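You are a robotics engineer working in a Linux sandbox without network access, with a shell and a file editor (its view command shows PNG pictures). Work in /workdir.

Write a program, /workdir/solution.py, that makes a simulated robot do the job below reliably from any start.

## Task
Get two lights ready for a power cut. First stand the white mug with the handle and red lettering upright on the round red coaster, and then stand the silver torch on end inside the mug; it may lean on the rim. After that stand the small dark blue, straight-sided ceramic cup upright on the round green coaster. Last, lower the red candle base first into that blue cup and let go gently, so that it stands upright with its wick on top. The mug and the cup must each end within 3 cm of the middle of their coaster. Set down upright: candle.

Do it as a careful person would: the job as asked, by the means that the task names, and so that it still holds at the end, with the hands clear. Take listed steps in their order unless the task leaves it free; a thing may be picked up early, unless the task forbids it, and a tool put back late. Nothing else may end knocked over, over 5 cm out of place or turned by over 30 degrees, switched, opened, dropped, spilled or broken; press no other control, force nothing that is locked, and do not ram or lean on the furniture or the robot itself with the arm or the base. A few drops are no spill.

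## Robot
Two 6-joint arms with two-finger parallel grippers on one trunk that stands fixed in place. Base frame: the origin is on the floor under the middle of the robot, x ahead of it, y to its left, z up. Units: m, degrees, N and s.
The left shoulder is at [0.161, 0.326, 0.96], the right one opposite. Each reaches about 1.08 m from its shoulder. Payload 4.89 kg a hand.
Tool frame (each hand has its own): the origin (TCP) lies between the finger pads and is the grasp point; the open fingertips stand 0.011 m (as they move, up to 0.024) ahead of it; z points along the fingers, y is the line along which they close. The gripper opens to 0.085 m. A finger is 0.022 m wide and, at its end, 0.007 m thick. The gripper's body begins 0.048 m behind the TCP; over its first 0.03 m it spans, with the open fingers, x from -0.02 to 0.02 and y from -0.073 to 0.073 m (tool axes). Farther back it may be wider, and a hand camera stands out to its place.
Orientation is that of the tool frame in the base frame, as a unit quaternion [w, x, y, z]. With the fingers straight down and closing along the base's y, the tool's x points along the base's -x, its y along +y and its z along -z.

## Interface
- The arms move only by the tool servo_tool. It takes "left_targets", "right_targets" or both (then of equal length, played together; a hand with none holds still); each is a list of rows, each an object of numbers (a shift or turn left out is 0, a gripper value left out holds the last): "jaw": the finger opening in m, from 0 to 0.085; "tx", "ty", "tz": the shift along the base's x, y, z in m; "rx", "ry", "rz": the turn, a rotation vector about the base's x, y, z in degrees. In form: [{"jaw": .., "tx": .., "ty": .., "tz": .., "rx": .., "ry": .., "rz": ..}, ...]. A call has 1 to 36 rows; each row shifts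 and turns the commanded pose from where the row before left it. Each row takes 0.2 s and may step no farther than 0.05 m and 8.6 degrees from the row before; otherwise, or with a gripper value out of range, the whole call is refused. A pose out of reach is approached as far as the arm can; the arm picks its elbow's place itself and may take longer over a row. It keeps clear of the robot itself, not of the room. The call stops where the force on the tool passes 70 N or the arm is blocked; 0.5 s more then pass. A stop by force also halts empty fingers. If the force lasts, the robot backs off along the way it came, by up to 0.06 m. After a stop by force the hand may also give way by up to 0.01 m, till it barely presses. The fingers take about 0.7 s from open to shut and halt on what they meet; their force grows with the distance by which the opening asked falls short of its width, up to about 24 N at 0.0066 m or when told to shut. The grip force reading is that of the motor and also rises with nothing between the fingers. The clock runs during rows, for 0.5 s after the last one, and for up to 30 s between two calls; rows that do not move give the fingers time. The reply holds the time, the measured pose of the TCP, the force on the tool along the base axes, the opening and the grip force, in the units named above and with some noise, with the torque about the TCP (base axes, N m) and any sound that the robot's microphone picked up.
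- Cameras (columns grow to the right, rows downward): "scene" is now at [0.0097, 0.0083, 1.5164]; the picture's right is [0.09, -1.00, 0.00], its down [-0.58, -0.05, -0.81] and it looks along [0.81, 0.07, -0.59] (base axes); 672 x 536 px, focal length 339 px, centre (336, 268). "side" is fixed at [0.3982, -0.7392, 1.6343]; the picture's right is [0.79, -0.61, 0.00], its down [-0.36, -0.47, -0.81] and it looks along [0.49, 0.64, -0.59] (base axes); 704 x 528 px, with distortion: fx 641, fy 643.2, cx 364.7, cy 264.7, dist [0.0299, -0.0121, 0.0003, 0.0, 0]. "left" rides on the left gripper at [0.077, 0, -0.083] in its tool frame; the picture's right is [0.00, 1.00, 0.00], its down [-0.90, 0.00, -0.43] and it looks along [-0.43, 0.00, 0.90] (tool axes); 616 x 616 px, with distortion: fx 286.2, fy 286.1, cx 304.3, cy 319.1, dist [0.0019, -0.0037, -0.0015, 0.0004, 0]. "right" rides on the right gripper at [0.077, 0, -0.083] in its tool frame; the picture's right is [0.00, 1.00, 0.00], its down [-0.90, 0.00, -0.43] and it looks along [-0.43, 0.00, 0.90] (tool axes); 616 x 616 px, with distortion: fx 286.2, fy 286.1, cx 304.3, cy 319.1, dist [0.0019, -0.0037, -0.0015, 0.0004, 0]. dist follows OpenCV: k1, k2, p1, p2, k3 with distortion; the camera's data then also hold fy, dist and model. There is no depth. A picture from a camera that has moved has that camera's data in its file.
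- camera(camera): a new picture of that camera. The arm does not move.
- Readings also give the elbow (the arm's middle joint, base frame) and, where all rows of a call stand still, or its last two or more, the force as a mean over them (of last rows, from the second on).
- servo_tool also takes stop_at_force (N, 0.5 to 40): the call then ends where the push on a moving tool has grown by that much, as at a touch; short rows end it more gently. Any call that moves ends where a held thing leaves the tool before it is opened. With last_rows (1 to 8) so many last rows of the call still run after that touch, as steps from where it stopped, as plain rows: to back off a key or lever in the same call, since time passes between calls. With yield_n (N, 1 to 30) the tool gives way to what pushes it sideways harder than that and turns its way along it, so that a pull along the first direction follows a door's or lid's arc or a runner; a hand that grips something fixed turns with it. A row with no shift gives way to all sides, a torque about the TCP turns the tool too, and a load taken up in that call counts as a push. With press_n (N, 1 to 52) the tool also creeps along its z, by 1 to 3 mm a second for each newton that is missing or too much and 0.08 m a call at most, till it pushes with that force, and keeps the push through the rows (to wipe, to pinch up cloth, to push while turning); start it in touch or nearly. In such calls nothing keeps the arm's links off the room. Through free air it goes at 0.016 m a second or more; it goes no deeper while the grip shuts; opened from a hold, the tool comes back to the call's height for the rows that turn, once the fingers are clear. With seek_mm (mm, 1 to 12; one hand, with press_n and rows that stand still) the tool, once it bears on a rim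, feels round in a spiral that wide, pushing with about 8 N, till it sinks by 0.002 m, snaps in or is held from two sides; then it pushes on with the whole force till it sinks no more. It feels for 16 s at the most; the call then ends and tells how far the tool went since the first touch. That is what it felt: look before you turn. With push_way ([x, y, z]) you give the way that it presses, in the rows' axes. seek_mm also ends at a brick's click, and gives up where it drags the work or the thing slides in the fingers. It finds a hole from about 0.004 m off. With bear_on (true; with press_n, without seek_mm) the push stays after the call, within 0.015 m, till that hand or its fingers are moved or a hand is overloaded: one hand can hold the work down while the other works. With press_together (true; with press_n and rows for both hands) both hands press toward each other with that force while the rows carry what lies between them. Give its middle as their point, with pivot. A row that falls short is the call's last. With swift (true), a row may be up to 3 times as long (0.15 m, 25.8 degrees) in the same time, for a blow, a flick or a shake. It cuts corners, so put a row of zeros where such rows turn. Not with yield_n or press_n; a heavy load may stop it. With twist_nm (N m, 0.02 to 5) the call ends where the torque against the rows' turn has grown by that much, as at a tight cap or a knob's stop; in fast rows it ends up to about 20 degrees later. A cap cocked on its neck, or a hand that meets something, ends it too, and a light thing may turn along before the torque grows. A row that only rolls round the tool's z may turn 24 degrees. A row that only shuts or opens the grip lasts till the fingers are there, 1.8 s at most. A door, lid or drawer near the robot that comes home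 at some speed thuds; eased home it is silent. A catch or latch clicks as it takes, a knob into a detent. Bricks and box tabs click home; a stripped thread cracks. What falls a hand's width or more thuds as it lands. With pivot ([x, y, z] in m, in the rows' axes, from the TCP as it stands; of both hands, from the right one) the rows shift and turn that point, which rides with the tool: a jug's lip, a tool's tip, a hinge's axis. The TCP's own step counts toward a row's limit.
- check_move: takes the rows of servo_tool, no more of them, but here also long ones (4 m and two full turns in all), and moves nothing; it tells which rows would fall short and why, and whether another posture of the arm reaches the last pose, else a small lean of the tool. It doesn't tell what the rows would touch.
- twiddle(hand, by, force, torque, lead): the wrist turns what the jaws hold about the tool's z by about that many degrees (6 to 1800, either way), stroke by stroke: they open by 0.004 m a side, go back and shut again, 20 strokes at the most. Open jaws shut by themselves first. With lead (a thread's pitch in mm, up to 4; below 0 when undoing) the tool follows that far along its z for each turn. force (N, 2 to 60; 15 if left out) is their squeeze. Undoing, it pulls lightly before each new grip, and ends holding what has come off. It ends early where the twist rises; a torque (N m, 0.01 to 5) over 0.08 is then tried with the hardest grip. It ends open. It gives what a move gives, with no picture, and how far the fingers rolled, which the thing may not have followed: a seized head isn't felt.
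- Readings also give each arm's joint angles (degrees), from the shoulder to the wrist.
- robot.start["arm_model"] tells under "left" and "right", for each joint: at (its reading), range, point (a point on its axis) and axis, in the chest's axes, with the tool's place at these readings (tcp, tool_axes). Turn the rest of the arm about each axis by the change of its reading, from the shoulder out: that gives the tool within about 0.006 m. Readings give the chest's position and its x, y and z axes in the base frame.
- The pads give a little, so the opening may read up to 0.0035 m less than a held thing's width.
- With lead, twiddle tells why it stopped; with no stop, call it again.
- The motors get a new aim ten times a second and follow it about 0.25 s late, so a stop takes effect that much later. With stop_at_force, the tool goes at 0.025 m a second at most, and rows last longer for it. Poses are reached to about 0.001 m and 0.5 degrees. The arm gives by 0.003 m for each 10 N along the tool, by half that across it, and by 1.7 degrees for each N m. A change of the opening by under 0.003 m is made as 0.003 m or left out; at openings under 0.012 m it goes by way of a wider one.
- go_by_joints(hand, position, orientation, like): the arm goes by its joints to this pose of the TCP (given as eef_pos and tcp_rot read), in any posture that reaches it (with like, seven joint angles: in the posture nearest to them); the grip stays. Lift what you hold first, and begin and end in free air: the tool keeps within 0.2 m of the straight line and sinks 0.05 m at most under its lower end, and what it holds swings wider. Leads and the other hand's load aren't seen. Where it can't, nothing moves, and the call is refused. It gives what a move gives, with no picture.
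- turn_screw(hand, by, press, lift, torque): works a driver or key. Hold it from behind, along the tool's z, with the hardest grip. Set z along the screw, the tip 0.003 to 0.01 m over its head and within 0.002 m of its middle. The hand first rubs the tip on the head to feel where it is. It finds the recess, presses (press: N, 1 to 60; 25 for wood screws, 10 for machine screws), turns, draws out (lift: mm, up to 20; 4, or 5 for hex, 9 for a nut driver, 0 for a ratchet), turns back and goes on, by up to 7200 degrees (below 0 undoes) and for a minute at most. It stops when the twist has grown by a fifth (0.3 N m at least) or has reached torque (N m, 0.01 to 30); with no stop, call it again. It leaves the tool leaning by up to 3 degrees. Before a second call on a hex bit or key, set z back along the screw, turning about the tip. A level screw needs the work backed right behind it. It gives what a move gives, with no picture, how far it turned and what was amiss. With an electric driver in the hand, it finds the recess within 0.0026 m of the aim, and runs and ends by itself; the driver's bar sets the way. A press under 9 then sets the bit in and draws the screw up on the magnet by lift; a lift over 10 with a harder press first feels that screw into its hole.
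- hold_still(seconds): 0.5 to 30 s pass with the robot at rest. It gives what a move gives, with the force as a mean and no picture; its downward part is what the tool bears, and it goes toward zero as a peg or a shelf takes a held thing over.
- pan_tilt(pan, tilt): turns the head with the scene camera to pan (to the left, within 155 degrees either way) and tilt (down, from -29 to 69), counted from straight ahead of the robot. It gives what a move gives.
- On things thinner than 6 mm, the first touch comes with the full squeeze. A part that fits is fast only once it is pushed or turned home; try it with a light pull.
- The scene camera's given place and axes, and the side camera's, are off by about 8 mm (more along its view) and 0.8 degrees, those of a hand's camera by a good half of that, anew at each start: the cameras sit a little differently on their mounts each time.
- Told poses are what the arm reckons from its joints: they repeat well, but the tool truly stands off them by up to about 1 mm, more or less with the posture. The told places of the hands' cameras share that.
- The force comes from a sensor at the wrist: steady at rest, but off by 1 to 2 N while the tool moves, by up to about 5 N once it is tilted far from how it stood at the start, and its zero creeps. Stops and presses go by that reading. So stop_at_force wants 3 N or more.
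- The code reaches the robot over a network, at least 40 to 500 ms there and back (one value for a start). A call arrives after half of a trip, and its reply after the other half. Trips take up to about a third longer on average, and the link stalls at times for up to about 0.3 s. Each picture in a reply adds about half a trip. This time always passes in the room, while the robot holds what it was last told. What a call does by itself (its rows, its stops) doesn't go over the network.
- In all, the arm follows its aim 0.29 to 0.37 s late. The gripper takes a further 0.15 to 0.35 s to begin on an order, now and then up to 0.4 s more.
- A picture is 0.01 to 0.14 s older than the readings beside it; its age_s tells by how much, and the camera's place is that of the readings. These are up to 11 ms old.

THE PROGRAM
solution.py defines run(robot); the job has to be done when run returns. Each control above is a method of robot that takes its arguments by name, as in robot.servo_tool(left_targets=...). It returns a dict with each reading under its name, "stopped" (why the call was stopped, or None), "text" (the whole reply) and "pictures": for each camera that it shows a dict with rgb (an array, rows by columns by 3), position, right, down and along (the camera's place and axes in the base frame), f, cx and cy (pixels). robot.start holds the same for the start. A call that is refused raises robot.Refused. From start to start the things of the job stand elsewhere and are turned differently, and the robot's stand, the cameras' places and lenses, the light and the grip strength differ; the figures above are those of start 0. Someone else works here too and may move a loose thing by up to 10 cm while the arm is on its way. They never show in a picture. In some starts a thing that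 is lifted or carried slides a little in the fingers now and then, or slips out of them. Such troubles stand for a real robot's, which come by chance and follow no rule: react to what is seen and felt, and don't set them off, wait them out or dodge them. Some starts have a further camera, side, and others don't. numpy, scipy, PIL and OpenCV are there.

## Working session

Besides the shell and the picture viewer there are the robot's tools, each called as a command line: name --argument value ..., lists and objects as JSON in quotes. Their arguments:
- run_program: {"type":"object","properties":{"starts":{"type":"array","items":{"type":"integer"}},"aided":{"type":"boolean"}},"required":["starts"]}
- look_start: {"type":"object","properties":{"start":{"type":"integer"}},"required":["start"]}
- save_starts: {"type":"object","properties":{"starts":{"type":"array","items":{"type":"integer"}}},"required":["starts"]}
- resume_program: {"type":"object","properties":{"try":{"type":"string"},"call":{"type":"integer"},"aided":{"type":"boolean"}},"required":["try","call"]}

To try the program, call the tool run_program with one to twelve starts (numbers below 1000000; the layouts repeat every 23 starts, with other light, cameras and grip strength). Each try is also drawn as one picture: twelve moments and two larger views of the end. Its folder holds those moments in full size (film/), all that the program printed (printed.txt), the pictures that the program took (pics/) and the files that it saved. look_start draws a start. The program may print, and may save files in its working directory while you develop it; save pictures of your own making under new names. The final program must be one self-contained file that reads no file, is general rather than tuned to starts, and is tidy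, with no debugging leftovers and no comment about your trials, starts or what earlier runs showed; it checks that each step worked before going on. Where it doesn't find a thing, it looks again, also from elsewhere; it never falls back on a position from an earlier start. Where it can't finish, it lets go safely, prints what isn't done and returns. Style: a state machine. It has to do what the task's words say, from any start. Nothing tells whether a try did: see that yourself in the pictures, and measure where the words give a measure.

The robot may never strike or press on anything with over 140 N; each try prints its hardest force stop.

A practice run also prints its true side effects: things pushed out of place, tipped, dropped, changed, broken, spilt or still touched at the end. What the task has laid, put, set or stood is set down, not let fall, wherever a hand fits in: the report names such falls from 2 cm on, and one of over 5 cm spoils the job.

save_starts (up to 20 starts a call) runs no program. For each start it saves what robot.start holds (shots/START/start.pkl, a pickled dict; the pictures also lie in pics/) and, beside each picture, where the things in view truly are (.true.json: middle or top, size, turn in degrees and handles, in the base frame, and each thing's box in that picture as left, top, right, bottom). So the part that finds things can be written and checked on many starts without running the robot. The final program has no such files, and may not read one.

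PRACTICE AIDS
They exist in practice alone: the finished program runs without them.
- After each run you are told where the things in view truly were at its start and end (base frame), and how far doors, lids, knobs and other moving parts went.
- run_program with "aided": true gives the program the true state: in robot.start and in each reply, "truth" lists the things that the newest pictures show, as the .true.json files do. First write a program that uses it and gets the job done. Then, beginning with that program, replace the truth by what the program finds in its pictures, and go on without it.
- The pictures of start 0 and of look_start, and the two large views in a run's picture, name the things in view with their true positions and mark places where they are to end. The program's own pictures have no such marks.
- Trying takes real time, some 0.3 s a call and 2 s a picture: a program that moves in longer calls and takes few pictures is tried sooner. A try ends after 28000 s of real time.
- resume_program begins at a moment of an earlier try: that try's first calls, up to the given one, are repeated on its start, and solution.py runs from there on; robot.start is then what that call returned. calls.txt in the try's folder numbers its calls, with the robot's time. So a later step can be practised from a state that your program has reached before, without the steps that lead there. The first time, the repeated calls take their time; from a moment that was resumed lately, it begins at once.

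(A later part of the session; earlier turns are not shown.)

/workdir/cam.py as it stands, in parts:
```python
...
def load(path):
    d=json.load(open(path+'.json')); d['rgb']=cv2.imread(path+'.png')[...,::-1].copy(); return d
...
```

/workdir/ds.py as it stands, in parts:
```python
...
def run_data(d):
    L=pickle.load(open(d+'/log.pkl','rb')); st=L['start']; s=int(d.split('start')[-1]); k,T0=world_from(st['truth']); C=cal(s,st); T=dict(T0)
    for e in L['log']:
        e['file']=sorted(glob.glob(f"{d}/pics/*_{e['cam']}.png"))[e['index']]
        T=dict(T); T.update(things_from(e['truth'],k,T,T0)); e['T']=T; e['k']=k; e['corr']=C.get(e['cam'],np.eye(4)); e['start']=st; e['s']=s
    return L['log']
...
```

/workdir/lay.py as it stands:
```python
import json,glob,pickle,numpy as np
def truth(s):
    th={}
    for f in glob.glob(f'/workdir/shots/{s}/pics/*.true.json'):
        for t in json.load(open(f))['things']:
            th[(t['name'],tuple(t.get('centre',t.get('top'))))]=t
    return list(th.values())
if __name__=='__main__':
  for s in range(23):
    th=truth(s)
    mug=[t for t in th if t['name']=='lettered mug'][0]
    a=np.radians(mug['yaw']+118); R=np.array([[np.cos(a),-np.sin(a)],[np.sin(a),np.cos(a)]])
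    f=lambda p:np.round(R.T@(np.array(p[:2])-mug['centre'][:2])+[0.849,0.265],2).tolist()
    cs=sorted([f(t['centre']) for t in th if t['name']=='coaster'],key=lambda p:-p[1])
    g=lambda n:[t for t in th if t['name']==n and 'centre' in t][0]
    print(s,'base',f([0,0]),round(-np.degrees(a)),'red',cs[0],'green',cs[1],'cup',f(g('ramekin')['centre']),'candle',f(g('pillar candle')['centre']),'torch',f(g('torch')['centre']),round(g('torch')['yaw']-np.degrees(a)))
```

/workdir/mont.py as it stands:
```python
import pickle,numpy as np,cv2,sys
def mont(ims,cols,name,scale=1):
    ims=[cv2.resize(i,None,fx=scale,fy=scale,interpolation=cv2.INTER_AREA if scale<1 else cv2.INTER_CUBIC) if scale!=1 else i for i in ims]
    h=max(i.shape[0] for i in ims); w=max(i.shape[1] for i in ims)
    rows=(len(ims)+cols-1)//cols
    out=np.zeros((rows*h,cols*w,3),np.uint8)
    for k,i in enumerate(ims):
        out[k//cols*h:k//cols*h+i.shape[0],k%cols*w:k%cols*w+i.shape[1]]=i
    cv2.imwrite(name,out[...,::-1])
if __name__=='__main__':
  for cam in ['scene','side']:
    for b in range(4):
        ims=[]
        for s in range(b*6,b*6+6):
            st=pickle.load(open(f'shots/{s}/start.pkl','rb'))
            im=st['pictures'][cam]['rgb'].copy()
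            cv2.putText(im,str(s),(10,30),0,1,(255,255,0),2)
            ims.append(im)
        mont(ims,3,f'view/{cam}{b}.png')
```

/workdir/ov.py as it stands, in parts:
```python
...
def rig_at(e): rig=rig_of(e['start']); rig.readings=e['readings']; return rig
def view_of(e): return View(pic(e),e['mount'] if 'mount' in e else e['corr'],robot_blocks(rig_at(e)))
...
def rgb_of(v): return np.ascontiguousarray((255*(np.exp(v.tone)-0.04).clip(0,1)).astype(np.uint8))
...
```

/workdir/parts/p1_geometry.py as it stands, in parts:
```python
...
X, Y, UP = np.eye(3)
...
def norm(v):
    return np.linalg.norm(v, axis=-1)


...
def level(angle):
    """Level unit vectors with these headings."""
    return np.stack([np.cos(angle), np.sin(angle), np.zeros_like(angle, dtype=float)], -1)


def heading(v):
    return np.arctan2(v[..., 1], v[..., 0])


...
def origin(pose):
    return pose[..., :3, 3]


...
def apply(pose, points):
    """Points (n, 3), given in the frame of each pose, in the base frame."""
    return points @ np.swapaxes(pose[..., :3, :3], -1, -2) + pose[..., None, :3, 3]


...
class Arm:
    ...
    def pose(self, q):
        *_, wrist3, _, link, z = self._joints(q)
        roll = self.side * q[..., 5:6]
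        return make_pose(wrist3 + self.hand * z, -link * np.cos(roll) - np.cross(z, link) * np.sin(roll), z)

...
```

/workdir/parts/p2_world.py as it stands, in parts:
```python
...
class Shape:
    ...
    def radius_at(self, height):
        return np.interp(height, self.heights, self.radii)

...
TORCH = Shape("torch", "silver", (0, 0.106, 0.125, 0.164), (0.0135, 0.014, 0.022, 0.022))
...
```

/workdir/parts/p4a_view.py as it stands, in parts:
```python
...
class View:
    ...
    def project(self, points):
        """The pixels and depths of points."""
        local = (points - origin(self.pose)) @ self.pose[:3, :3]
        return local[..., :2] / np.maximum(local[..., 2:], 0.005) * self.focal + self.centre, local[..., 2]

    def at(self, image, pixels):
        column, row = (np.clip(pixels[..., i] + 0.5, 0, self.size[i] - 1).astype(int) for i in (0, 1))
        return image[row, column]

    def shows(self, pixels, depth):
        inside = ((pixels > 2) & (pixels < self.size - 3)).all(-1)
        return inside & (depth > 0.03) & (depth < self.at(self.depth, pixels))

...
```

```bash
cd /workdir && cat evh.py ov.py edit.py; ls runs runs/011; cat t_mc2.py
```

```text
exec(open('ov.py').read().split("if __name__")[0])
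from multiprocessing import Pool
VARS={'base':{}}
if len(sys.argv)>1: exec(open(sys.argv[1]).read())
BASE=dict(globals()); CASES=('same','slide','swing10','swing25')
def one(d):
    out=[]; L=run_data(d); rng=np.random.default_rng(1); cnt={}
    for e in L:
        if not e['held'] or not e['truth']: continue
        sh=byname[e['held']]; T=e['T']; t=T[sh]; rig=rig_at(e); arm=[a for a in rig.arms if a.name==e['cam']][0]; tool=rig.pose(arm)
        if sh is TORCH:
            i=[k for k,x in enumerate(L) if x is e][0]; j=i
            while L[j]['held']: j-=1
            if i-j>3 or e['s']==27: continue
            t=Thing(TORCH,tool@np.linalg.inv(rig_at(L[j]).pose(arm))@L[j]['T'][TORCH].pose); T=dict(T); T[TORCH]=t
        if norm(t.middle-origin(tool))>0.08 or (sh is CANDLE and t.lean>0.05) or abs(t.axis@tool[:3,1])>0.15: continue
        cnt[sh]=cnt.get(sh,0)+1
        if cnt[sh]>3 or (sh is not TORCH and (cnt[sh]+e['s'])%3): continue
        w=view_of(e).behind([b for o in T.values() if o is not t for b in blocks_of(o)]); held=np.linalg.inv(tool)@t.pose
        r=dict(run=d,pic=e['cam']+str(e['index']),sh=sh.name,state=e['state']); noise=twisted(rng.normal(0,1,6)*[.0013,.0013,.0013,.01,.01,.01]); sg=rng.choice([-1,1])
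        for case,ch in zip(CASES,(np.zeros(6),np.r_[held[:3,2]*0.018,0,0,0],np.r_[0,0,0,0,sg*10*DEG,0],np.r_[0,0,0,0,sg*25*DEG,0])):
            for name,g in VARS.items():
                globals().update({k:BASE[k] for gg in VARS.values() for k in gg if k in BASE}); globals().update(g)
                E=Eyes(rig); E.unsure={sh}-{sh}*0 if 0 else ({sh} if 'swing' in case else set()); E.things[sh]=Thing(sh,tool@twisted(ch)@noise@held); E.follow_held(w,E.things[sh],tool); a=E.things[sh]
                far=lambda x:x.foot+x.axis*sh.height*(sh is TORCH and norm(t.foot-origin(tool))<0.08); dv=far(a)-far(t)
                r[name,case]=(norm(np.cross(dv,t.axis))*1000,abs(dv@t.axis)*1000,np.arccos(min(1,a.axis@t.axis))/DEG)
        out.append(r)
    return out
if __name__=='__main__':
    runs=sorted(glob.glob('runs/00[78]_start*')+glob.glob('runs/01[01]_start*'))
    with Pool(2) as p: rows=sum(p.map(one,runs,1),[])
    pickle.dump(rows,open('evh.pkl','wb'))
    for sh,_ in STEPS:
        for name in VARS:
            o=[]
            for case in CASES:
                A=np.array([r[name,case] for r in rows if r['sh']==sh.name]); o.append(case+' '+' '.join('%2.0f/%2.0f/%2.0f'%tuple(np.percentile(A[:,i],[50,90,100])) for i in range(3)))
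            print('%-9s %-5s n=%d'%(sh.name,name,len(A)),' | '.join(o))
# ov.py RUNDIR right13 right14 ... [-raw] [-cN cols] [-sX scale]: belief (green) and truth (magenta) over pictures
exec(open('/workdir/ds.py').read())
byname={s.name:s for s in SHAPES}
def wline(sh,P,v): return apply(P,outline(sh,apply(np.linalg.inv(P),origin(v.pose)[None]),10)[0])
def load_log(d):
    L=pickle.load(open(d+'/log.pkl','rb')); st=L['start']; has=bool(st.get('truth'))
    if has: k,T0=world_from(st['truth']); T=dict(T0)
    for e in L['log']:
        e['file']=sorted(glob.glob(f"{d}/pics/*_{e['cam']}.png"))[e['index']]; e['start']=st; e['dir']=d
        if has: T=dict(T); T.update(things_from(e['truth'],k,T,T0)); e['T']=T; e['k']=k
    return L['log']
def entry(L,n): return [e for e in L if e['cam']+str(e['index'])==n][0]
def rig_at(e): rig=rig_of(e['start']); rig.readings=e['readings']; return rig
def view_of(e): return View(pic(e),e['mount'] if 'mount' in e else e['corr'],robot_blocks(rig_at(e)))
def dots(v,im,things,col,r=2):
    for sh,P in things:
        if v.project(Thing(sh,P).middle)[1]<0.03: continue
        for q in v.project(wline(sh,P,v)[:,0])[0]:
            if np.abs(q).max()<2000: cv2.circle(im,np.int32(q+.5).tolist(),r,col,-1)
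        if sh is MUG:
            for q in v.project(apply(P,HANDLE))[0]:
                if np.abs(q).max()<2000: cv2.circle(im,np.int32(q+.5).tolist(),3,col,1)
def rgb_of(v): return np.ascontiguousarray((255*(np.exp(v.tone)-0.04).clip(0,1)).astype(np.uint8))
if __name__=='__main__':
    opt={a[1]:a[2:] for a in sys.argv if a[0]=='-'}; args=[a for a in sys.argv[1:] if a[0]!='-']; ims=[]
    for n in args:
        if n.startswith('runs/'): L=load_log(n); continue
        e=entry(L,n); v=view_of(e); im=rgb_of(v)
        if 'r' not in opt:
            if 'T' in e and 't' in opt: dots(v,im,[(sh,t.pose) for sh,t in e['T'].items()],(255,0,255),1)
            dots(v,im,[(byname[n],p) for n,p in e['after'].items()],(0,255,0))
        cv2.putText(im,n,(5,22),0,0.7,(255,255,0),2); ims.append(im)
    mont(ims,int(opt.get('c',3)),'view/a.png',float(opt.get('s',0.75)))
def sub(p,pairs):
    s=open(p).read()
    for a,b in pairs:
        if isinstance(a,tuple):
            i=s.index(a[0]); j=s.index(a[1],i) if a[1] else len(s); s=s[:i]+b+s[j:]
        else:
            assert s.count(a)==1,(p,a,s.count(a)); s=s.replace(a,b)
    open(p,'w').write(s)
runs:
003_start0
004_start0
005_start0
006_start13
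006_start23
006_start3
007_start13
007_start28
007_start3
008_start17
008_start18
008_start21
008_start24
008_start25
008_start27
008_start29
008_start31
008_start34
008_start37
008_start38
008_start39
009_start0
010_start24
010_start3
011_start40
011_start41
011_start42
011_start43
011_start44
011_start45
011_start46
011_start47
011_start48
011_start49
011_start50
011_start51
exec(open('ds.py').read())
from multiprocessing import Pool
def desc(p):
    cam=apply(p.pick,CAMERA[None])[0][2]-WORKTOP; h=(np.linalg.inv(p.thing.pose)@p.pick)[2,3]
    return '%s%s %.2f t%.0f/%.0f %s cam%.0f%s'%(p.arm.name[0],('H' if h>0.08 else 'T')*(p.thing.shape is TORCH),p.cost,np.arccos(-p.pick[2,2])/DEG,np.arccos(-p.put[2,2])/DEG,'f' if p.put[2,0]>0.01 else ' ',cam*1000,' DRAG' if p.drag else ' SPOT' if p.support.shape is SPOT else '')
def one(s):
    st=pickle.load(open(f'shots/{s}/start.pkl','rb')); k,T=world_from(shot_truth(s)); arms=[Arm(h,st) for h in ('left','right')]; line='%2d'%s
    t=T[TORCH]; T[TORCH]=Thing(TORCH,lying(TORCH,t.middle*(1,1,0)+UP*WORKTOP,heading(t.axis)))
    for shape,sup in STEPS:
        ps=Planner(k,T,shape).plans(arms,T[sup])
        if shape is TORCH or not ps or ps[0].cost>1.7:
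            line+=' | '+shape.name[-3:]+' '+(desc(ps[0]) if ps else 'NONE')
            alt=[p for p in ps if p.put[2,0]<=0.01]
            if ps and shape is TORCH and ps[0].put[2,0]>0.01: line+=' alt '+(desc(alt[0]) if alt else '-')
        p=[q for q in ps if not q.drag]
        T[shape]=Thing(shape,make_pose(seat(T[sup]),(p[0].put@np.linalg.inv(p[0].pick)@T[shape].pose)[:3,0] if p and shape is MUG else -X,UP))
    return line
with Pool(2) as p: print('\n'.join(p.map(one,range(23))))ls: cannot access 'runs/011': No such file or directory
```

```bash
cd /workdir && time python t_mc2.py; for s in 47 48 40; do grep -n "torch(held)\|plan torch\|CARRY" runs/011_start$s/log.txt | head -12; echo; done
```

```text
 0 | rch rH 0.43 t14/72   cam128
 1 | rch rH 0.24 t22/64   cam134
 2 | rch rH 0.48 t14/72   cam128
 3 | rch rH 0.18 t30/56   cam139
 4 | rch lH 0.56 t6/80   cam119
 5 | rch rH 1.78 t14/18 f cam128 SPOT alt rH 2.27 t14/18   cam91 SPOT
 6 | rch lH 0.22 t30/56   cam139
 7 | rch lH 0.17 t30/56   cam139
 8 | rch rH 0.18 t30/56   cam139
 9 | rch rH 0.16 t30/56   cam139
10 | rch rH 0.21 t22/64   cam134
11 | rch lH 0.16 t30/56   cam139
12 | rch rH 1.23 t22/64   cam134
13 | rch rH 0.28 t22/64   cam134
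14 | rch rH 1.21 t6/80   cam119
15 | rch rT 1.97 t46/48   cam135
16 | rch rH 0.14 t30/56   cam139
17 | rch lH 0.74 t30/56 f cam63 alt lT 2.89 t14/80   cam121
18 | rch rT 2.59 t38/56 f cam39 alt lT 2.67 t22/72   cam128
19 | rch rH 0.18 t30/56   cam139
20 | rch rH 0.18 t30/56   cam139
21 | rch rH 0.64 t6/80   cam119
22 | rch rH 0.21 t22/64   cam134
31:CARRY
36:CARRY
52:   plan torch right -> white mug cost 0.26 tilt 22/64 head 134/0
67:CARRY
71:CARRY
72:   #49 look right16 torch(held) moved [3.0, 1.0, 7.0] turned 6 | tort 0.82/1.00
74:CARRY
106:CARRY
109:CARRY
112:CARRY
143:CARRY
147:CARRY

33:CARRY
38:CARRY
56:   plan torch right -> white mug cost 0.50 tilt 14/72 head 172/-20
71:CARRY
72:   #50 look right6 torch(held) moved [-1.0, 1.0, -14.0] turned 4 | tort 0.88/1.00 canc 0.93/0.69 grec 0.95/0.71
76:CARRY
133:CARRY
136:CARRY
179:CARRY
183:CARRY
190:CARRY

31:CARRY
36:CARRY
52:   plan torch left -> white mug cost 0.76 tilt 30/56 head 22/-10
67:CARRY
68:   #46 look left15 blue cup LOST; torch(held) moved [10.0, 3.0, -12.0] turned 6 | tort 0.80/1.00 canc 0.93/0.54
72:CARRY
73:   #50 look left16 candle LOST; green coaster moved [5.0, 2.0, 0.0] turned 0; torch(held) moved [5.0, 0.0, 2.0] turned 1 | tort 1.02/1.00 grec 1.04/1.00
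75:CARRY
81:CARRY
84:CARRY
90:CARRY
93:CARRY

real	0m47.287s
user	1m29.672s
sys	0m0.241s
```

```bash
cd /workdir && python ov.py runs/011_start47 right15 right16 right17 runs/011_start48 right5 right6 right7 runs/011_start40 left14 left15 left16 -c3 -s0.7
```

```text
(no output)
```

View /workdir/view/a.png

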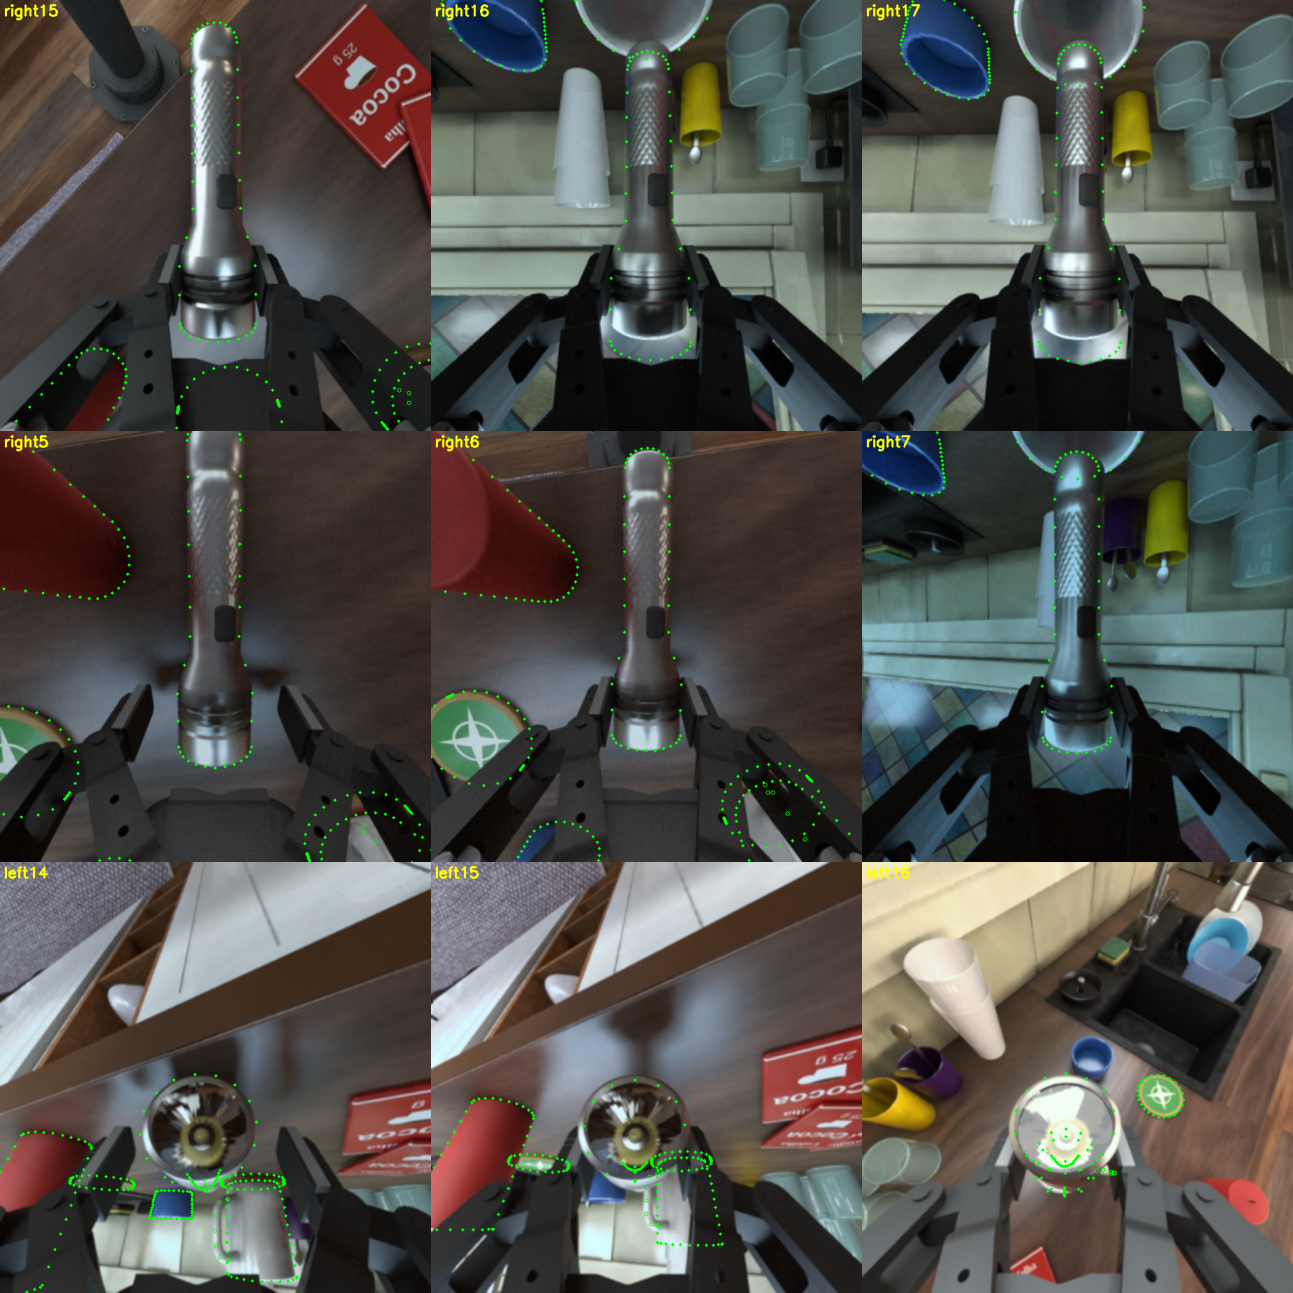

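```bash
cd /workdir && cat > t_prof2.py <<'EOF'
exec(open('ov.py').read().split("if __name__")[0])
from multiprocessing import Pool
H=np.arange(-0.01,0.175,0.001)
def prof(w,P,sig=1.5):
    eye=apply(np.linalg.inv(P),origin(w.pose)[None])[0]
    h,a=np.meshgrid(H,heading(eye)+np.linspace(-0.8,0.8,15),indexing='ij')
    pts=apply(P,(level(a)*TORCH.radius_at(h)[...,None]+UP*h[...,None]).reshape(-1,3))
    px,d=w.project(pts); t=w.tone[...,1]
    g=cv2.GaussianBlur(np.abs(cv2.Sobel(t,-1,0,1,ksize=3))/8,(0,0),sig)
    seen=w.shows(px,d).reshape(h.shape); v=w.at(g,px).reshape(h.shape); raw=w.at(rgb_of(w),px).reshape(h.shape+(3,))
    return np.where(seen.mean(1)>0.5,(v*seen).sum(1)/(seen.sum(1)+1e-6),np.nan),raw
def one(d):
    L=run_data(d); out=[]
    for i,e in enumerate(L):
        if e['held']!='torch' or not e['truth']: continue
        j=i
        while L[j]['held']: j-=1
        rig=rig_at(e); arm=[a for a in rig.arms if a.name==e['cam']][0]; tool=rig.pose(arm)
        held=np.linalg.inv(rig_at(L[j]).pose(arm))@L[j]['T'][TORCH].pose
        if i-j>2: continue
        P=tool@held; eye=apply(np.linalg.inv(P),origin(view_of(e).pose)[None])[0]
        p,raw=prof(view_of(e),P); out.append((d[5:],e['cam']+str(e['index']),i-j,eye,p,raw))
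    return out
if __name__=='__main__':
    runs=sorted(glob.glob('runs/00[78]_start*')+glob.glob('runs/01[01]_start*'))
    with Pool(2) as p: rows=sum(p.map(one,runs,1),[])
    pickle.dump(rows,open('prof.pkl','wb'))
    ims=[]
    for d,n,k,eye,p,raw in rows:
        a=np.nan_to_num(np.interp(np.log(p+0.003),(np.log(0.005),np.log(0.12)),(0,255)),nan=0).astype(np.uint8)
        im=np.hstack([np.zeros((15,330,3),np.uint8),cv2.resize(np.repeat(a[None,:,None],3,2),(555,15),interpolation=0),cv2.resize(raw.transpose(1,0,2),(555,15),interpolation=0)])
        cv2.putText(im,'%s %s %d r%.0f h%.0f'%(d,n,k,norm(eye[:2])*1000,eye[2]*1000),(2,12),0,0.45,(255,255,0),1); ims+= [im,np.zeros((2,im.shape[1],3),np.uint8)]
    cv2.imwrite('view/a.png',np.vstack(ims)[...,::-1]); print(len(rows))
EOF
time python t_prof2.py
```

```text
58
real	0m6.432s
user	0m9.375s
sys	0m1.913s
```

View /workdir/view/a.png

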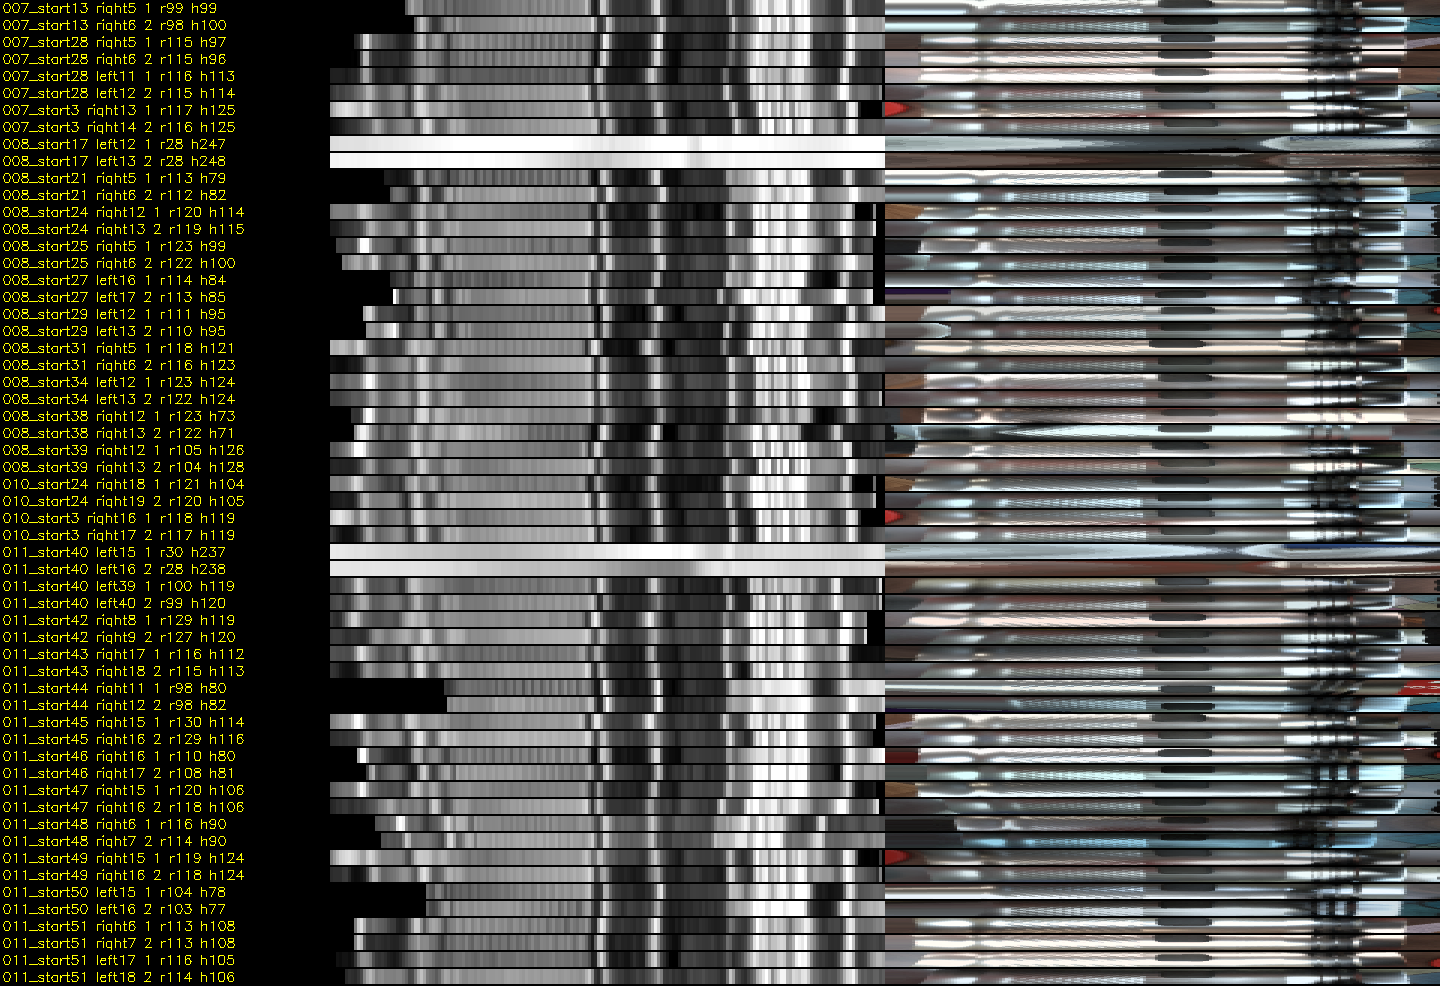

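```bash
cd /workdir && cp -r parts parts_ctx4 && python - <<'EOF'
import pickle,numpy as np
rows=pickle.load(open('prof.pkl','rb')); H=np.arange(-10,175)
P=np.array([np.log(p+0.003) for d,n,k,eye,p,raw in rows if np.hypot(*eye[:2])>0.06 and not any(s in d for s in ('t27','t48','t47','t38','t40','t29'))])
m=np.nanmedian(P,0); s=np.nanstd(P,0)
print(' '.join('%d:%.1f(%.1f)'%(h,a,b) for h,a,b in zip(H[::2],m[::2],s[::2])))
EOF
cat ds.py | head -40
```

```text
-10:-4.6(0.6) -8:-4.5(0.8) -6:-4.4(0.8) -4:-4.4(0.8) -2:-4.2(0.9) 0:-3.5(0.9) 2:-3.3(0.6) 4:-3.7(0.5) 6:-4.0(0.4) 8:-4.1(0.4) 10:-4.1(0.4) 12:-3.9(0.5) 14:-4.0(0.5) 16:-4.2(0.5) 18:-3.6(0.6) 20:-2.9(0.4) 22:-3.6(0.4) 24:-3.9(0.4) 26:-3.8(0.4) 28:-3.5(0.5) 30:-3.6(0.4) 32:-3.5(0.3) 34:-3.7(0.2) 36:-3.7(0.2) 38:-3.7(0.2) 40:-3.7(0.2) 42:-3.7(0.2) 44:-3.7(0.3) 46:-3.6(0.2) 48:-3.6(0.3) 50:-3.6(0.3) 52:-3.5(0.3) 54:-3.6(0.3) 56:-3.5(0.3) 58:-3.5(0.3) 60:-3.5(0.3) 62:-3.4(0.3) 64:-3.5(0.3) 66:-3.5(0.3) 68:-3.5(0.3) 70:-3.5(0.3) 72:-3.5(0.3) 74:-3.4(0.3) 76:-3.3(0.7) 78:-4.4(0.8) 80:-3.3(0.7) 82:-3.5(0.7) 84:-4.5(0.4) 86:-4.6(0.2) 88:-4.7(0.2) 90:-4.7(0.2) 92:-4.8(0.2) 94:-4.7(0.4) 96:-4.2(0.6) 98:-3.3(0.5) 100:-4.0(0.6) 102:-4.7(0.3) 104:-4.8(0.2) 106:-4.9(0.2) 108:-4.6(0.2) 110:-4.6(0.2) 112:-4.6(0.2) 114:-4.6(0.2) 116:-4.7(0.1) 118:-4.7(0.2) 120:-4.7(0.2) 122:-3.9(0.6) 124:-3.6(0.6) 126:-4.3(0.5) 128:-4.2(0.5) 130:-3.4(0.8) 132:-2.5(0.5) 134:-2.5(0.4) 136:-2.9(0.4) 138:-2.7(0.4) 140:-2.5(0.5) 142:-3.0(0.5) 144:-2.7(0.5) 146:-2.3(0.3) 148:-2.3(0.5) 150:-3.5(0.4) 152:-3.8(0.5) 154:-4.0(0.5) 156:-4.1(0.5) 158:-4.2(0.5) 160:-3.6(0.7) 162:-2.6(0.4) 164:-3.0(0.9) 166:-4.3(0.6) 168:-4.2(0.7) 170:-4.2(0.7) 172:-4.2(0.8) 174:-4.1(0.8)
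# dataset helpers
import glob,os
exec(''.join(open(f).read() for f in sorted(glob.glob('/workdir/parts/p[1-4]*.py'))))
exec(open('/workdir/truthworld.py').read())
import pickle,time,sys
from mont import mont
from lay import truth as shot_truth
np.set_printoptions(precision=2,suppress=True,linewidth=170)
class R: pass
def rig_of(start):
    r=R(); r.start=start; return Rig(r)
_CAL=pickle.load(open('cal.pkl','rb')) if os.path.exists('cal.pkl') else {}
def cal(s,start):
    if s not in _CAL:
        rig=rig_of(start); _CAL[s]={a.name:camera_correction(View(start['pictures'][a.name]),rig.pose(a)) for a in rig.arms}
        pickle.dump(_CAL,open('cal.pkl','wb'))
    return {h:[x for x in c if np.ndim(x)==2][0] for h,c in _CAL[s].items()}
def shot(s):
    st=pickle.load(open(f'shots/{s}/start.pkl','rb')); k,T=world_from(shot_truth(s)); return st,k,T,cal(s,st)
def run_data(d):
    L=pickle.load(open(d+'/log.pkl','rb')); st=L['start']; s=int(d.split('start')[-1]); k,T0=world_from(st['truth']); C=cal(s,st); T=dict(T0)
    for e in L['log']:
        e['file']=sorted(glob.glob(f"{d}/pics/*_{e['cam']}.png"))[e['index']]
        T=dict(T); T.update(things_from(e['truth'],k,T,T0)); e['T']=T; e['k']=k; e['corr']=C.get(e['cam'],np.eye(4)); e['start']=st; e['s']=s
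    return L['log']
def pic(e): return dict(e['camera'],rgb=cv2.imread(e['file'])[...,::-1].copy())
RUNS=sorted(glob.glob('runs/00[78]_start*'))
```

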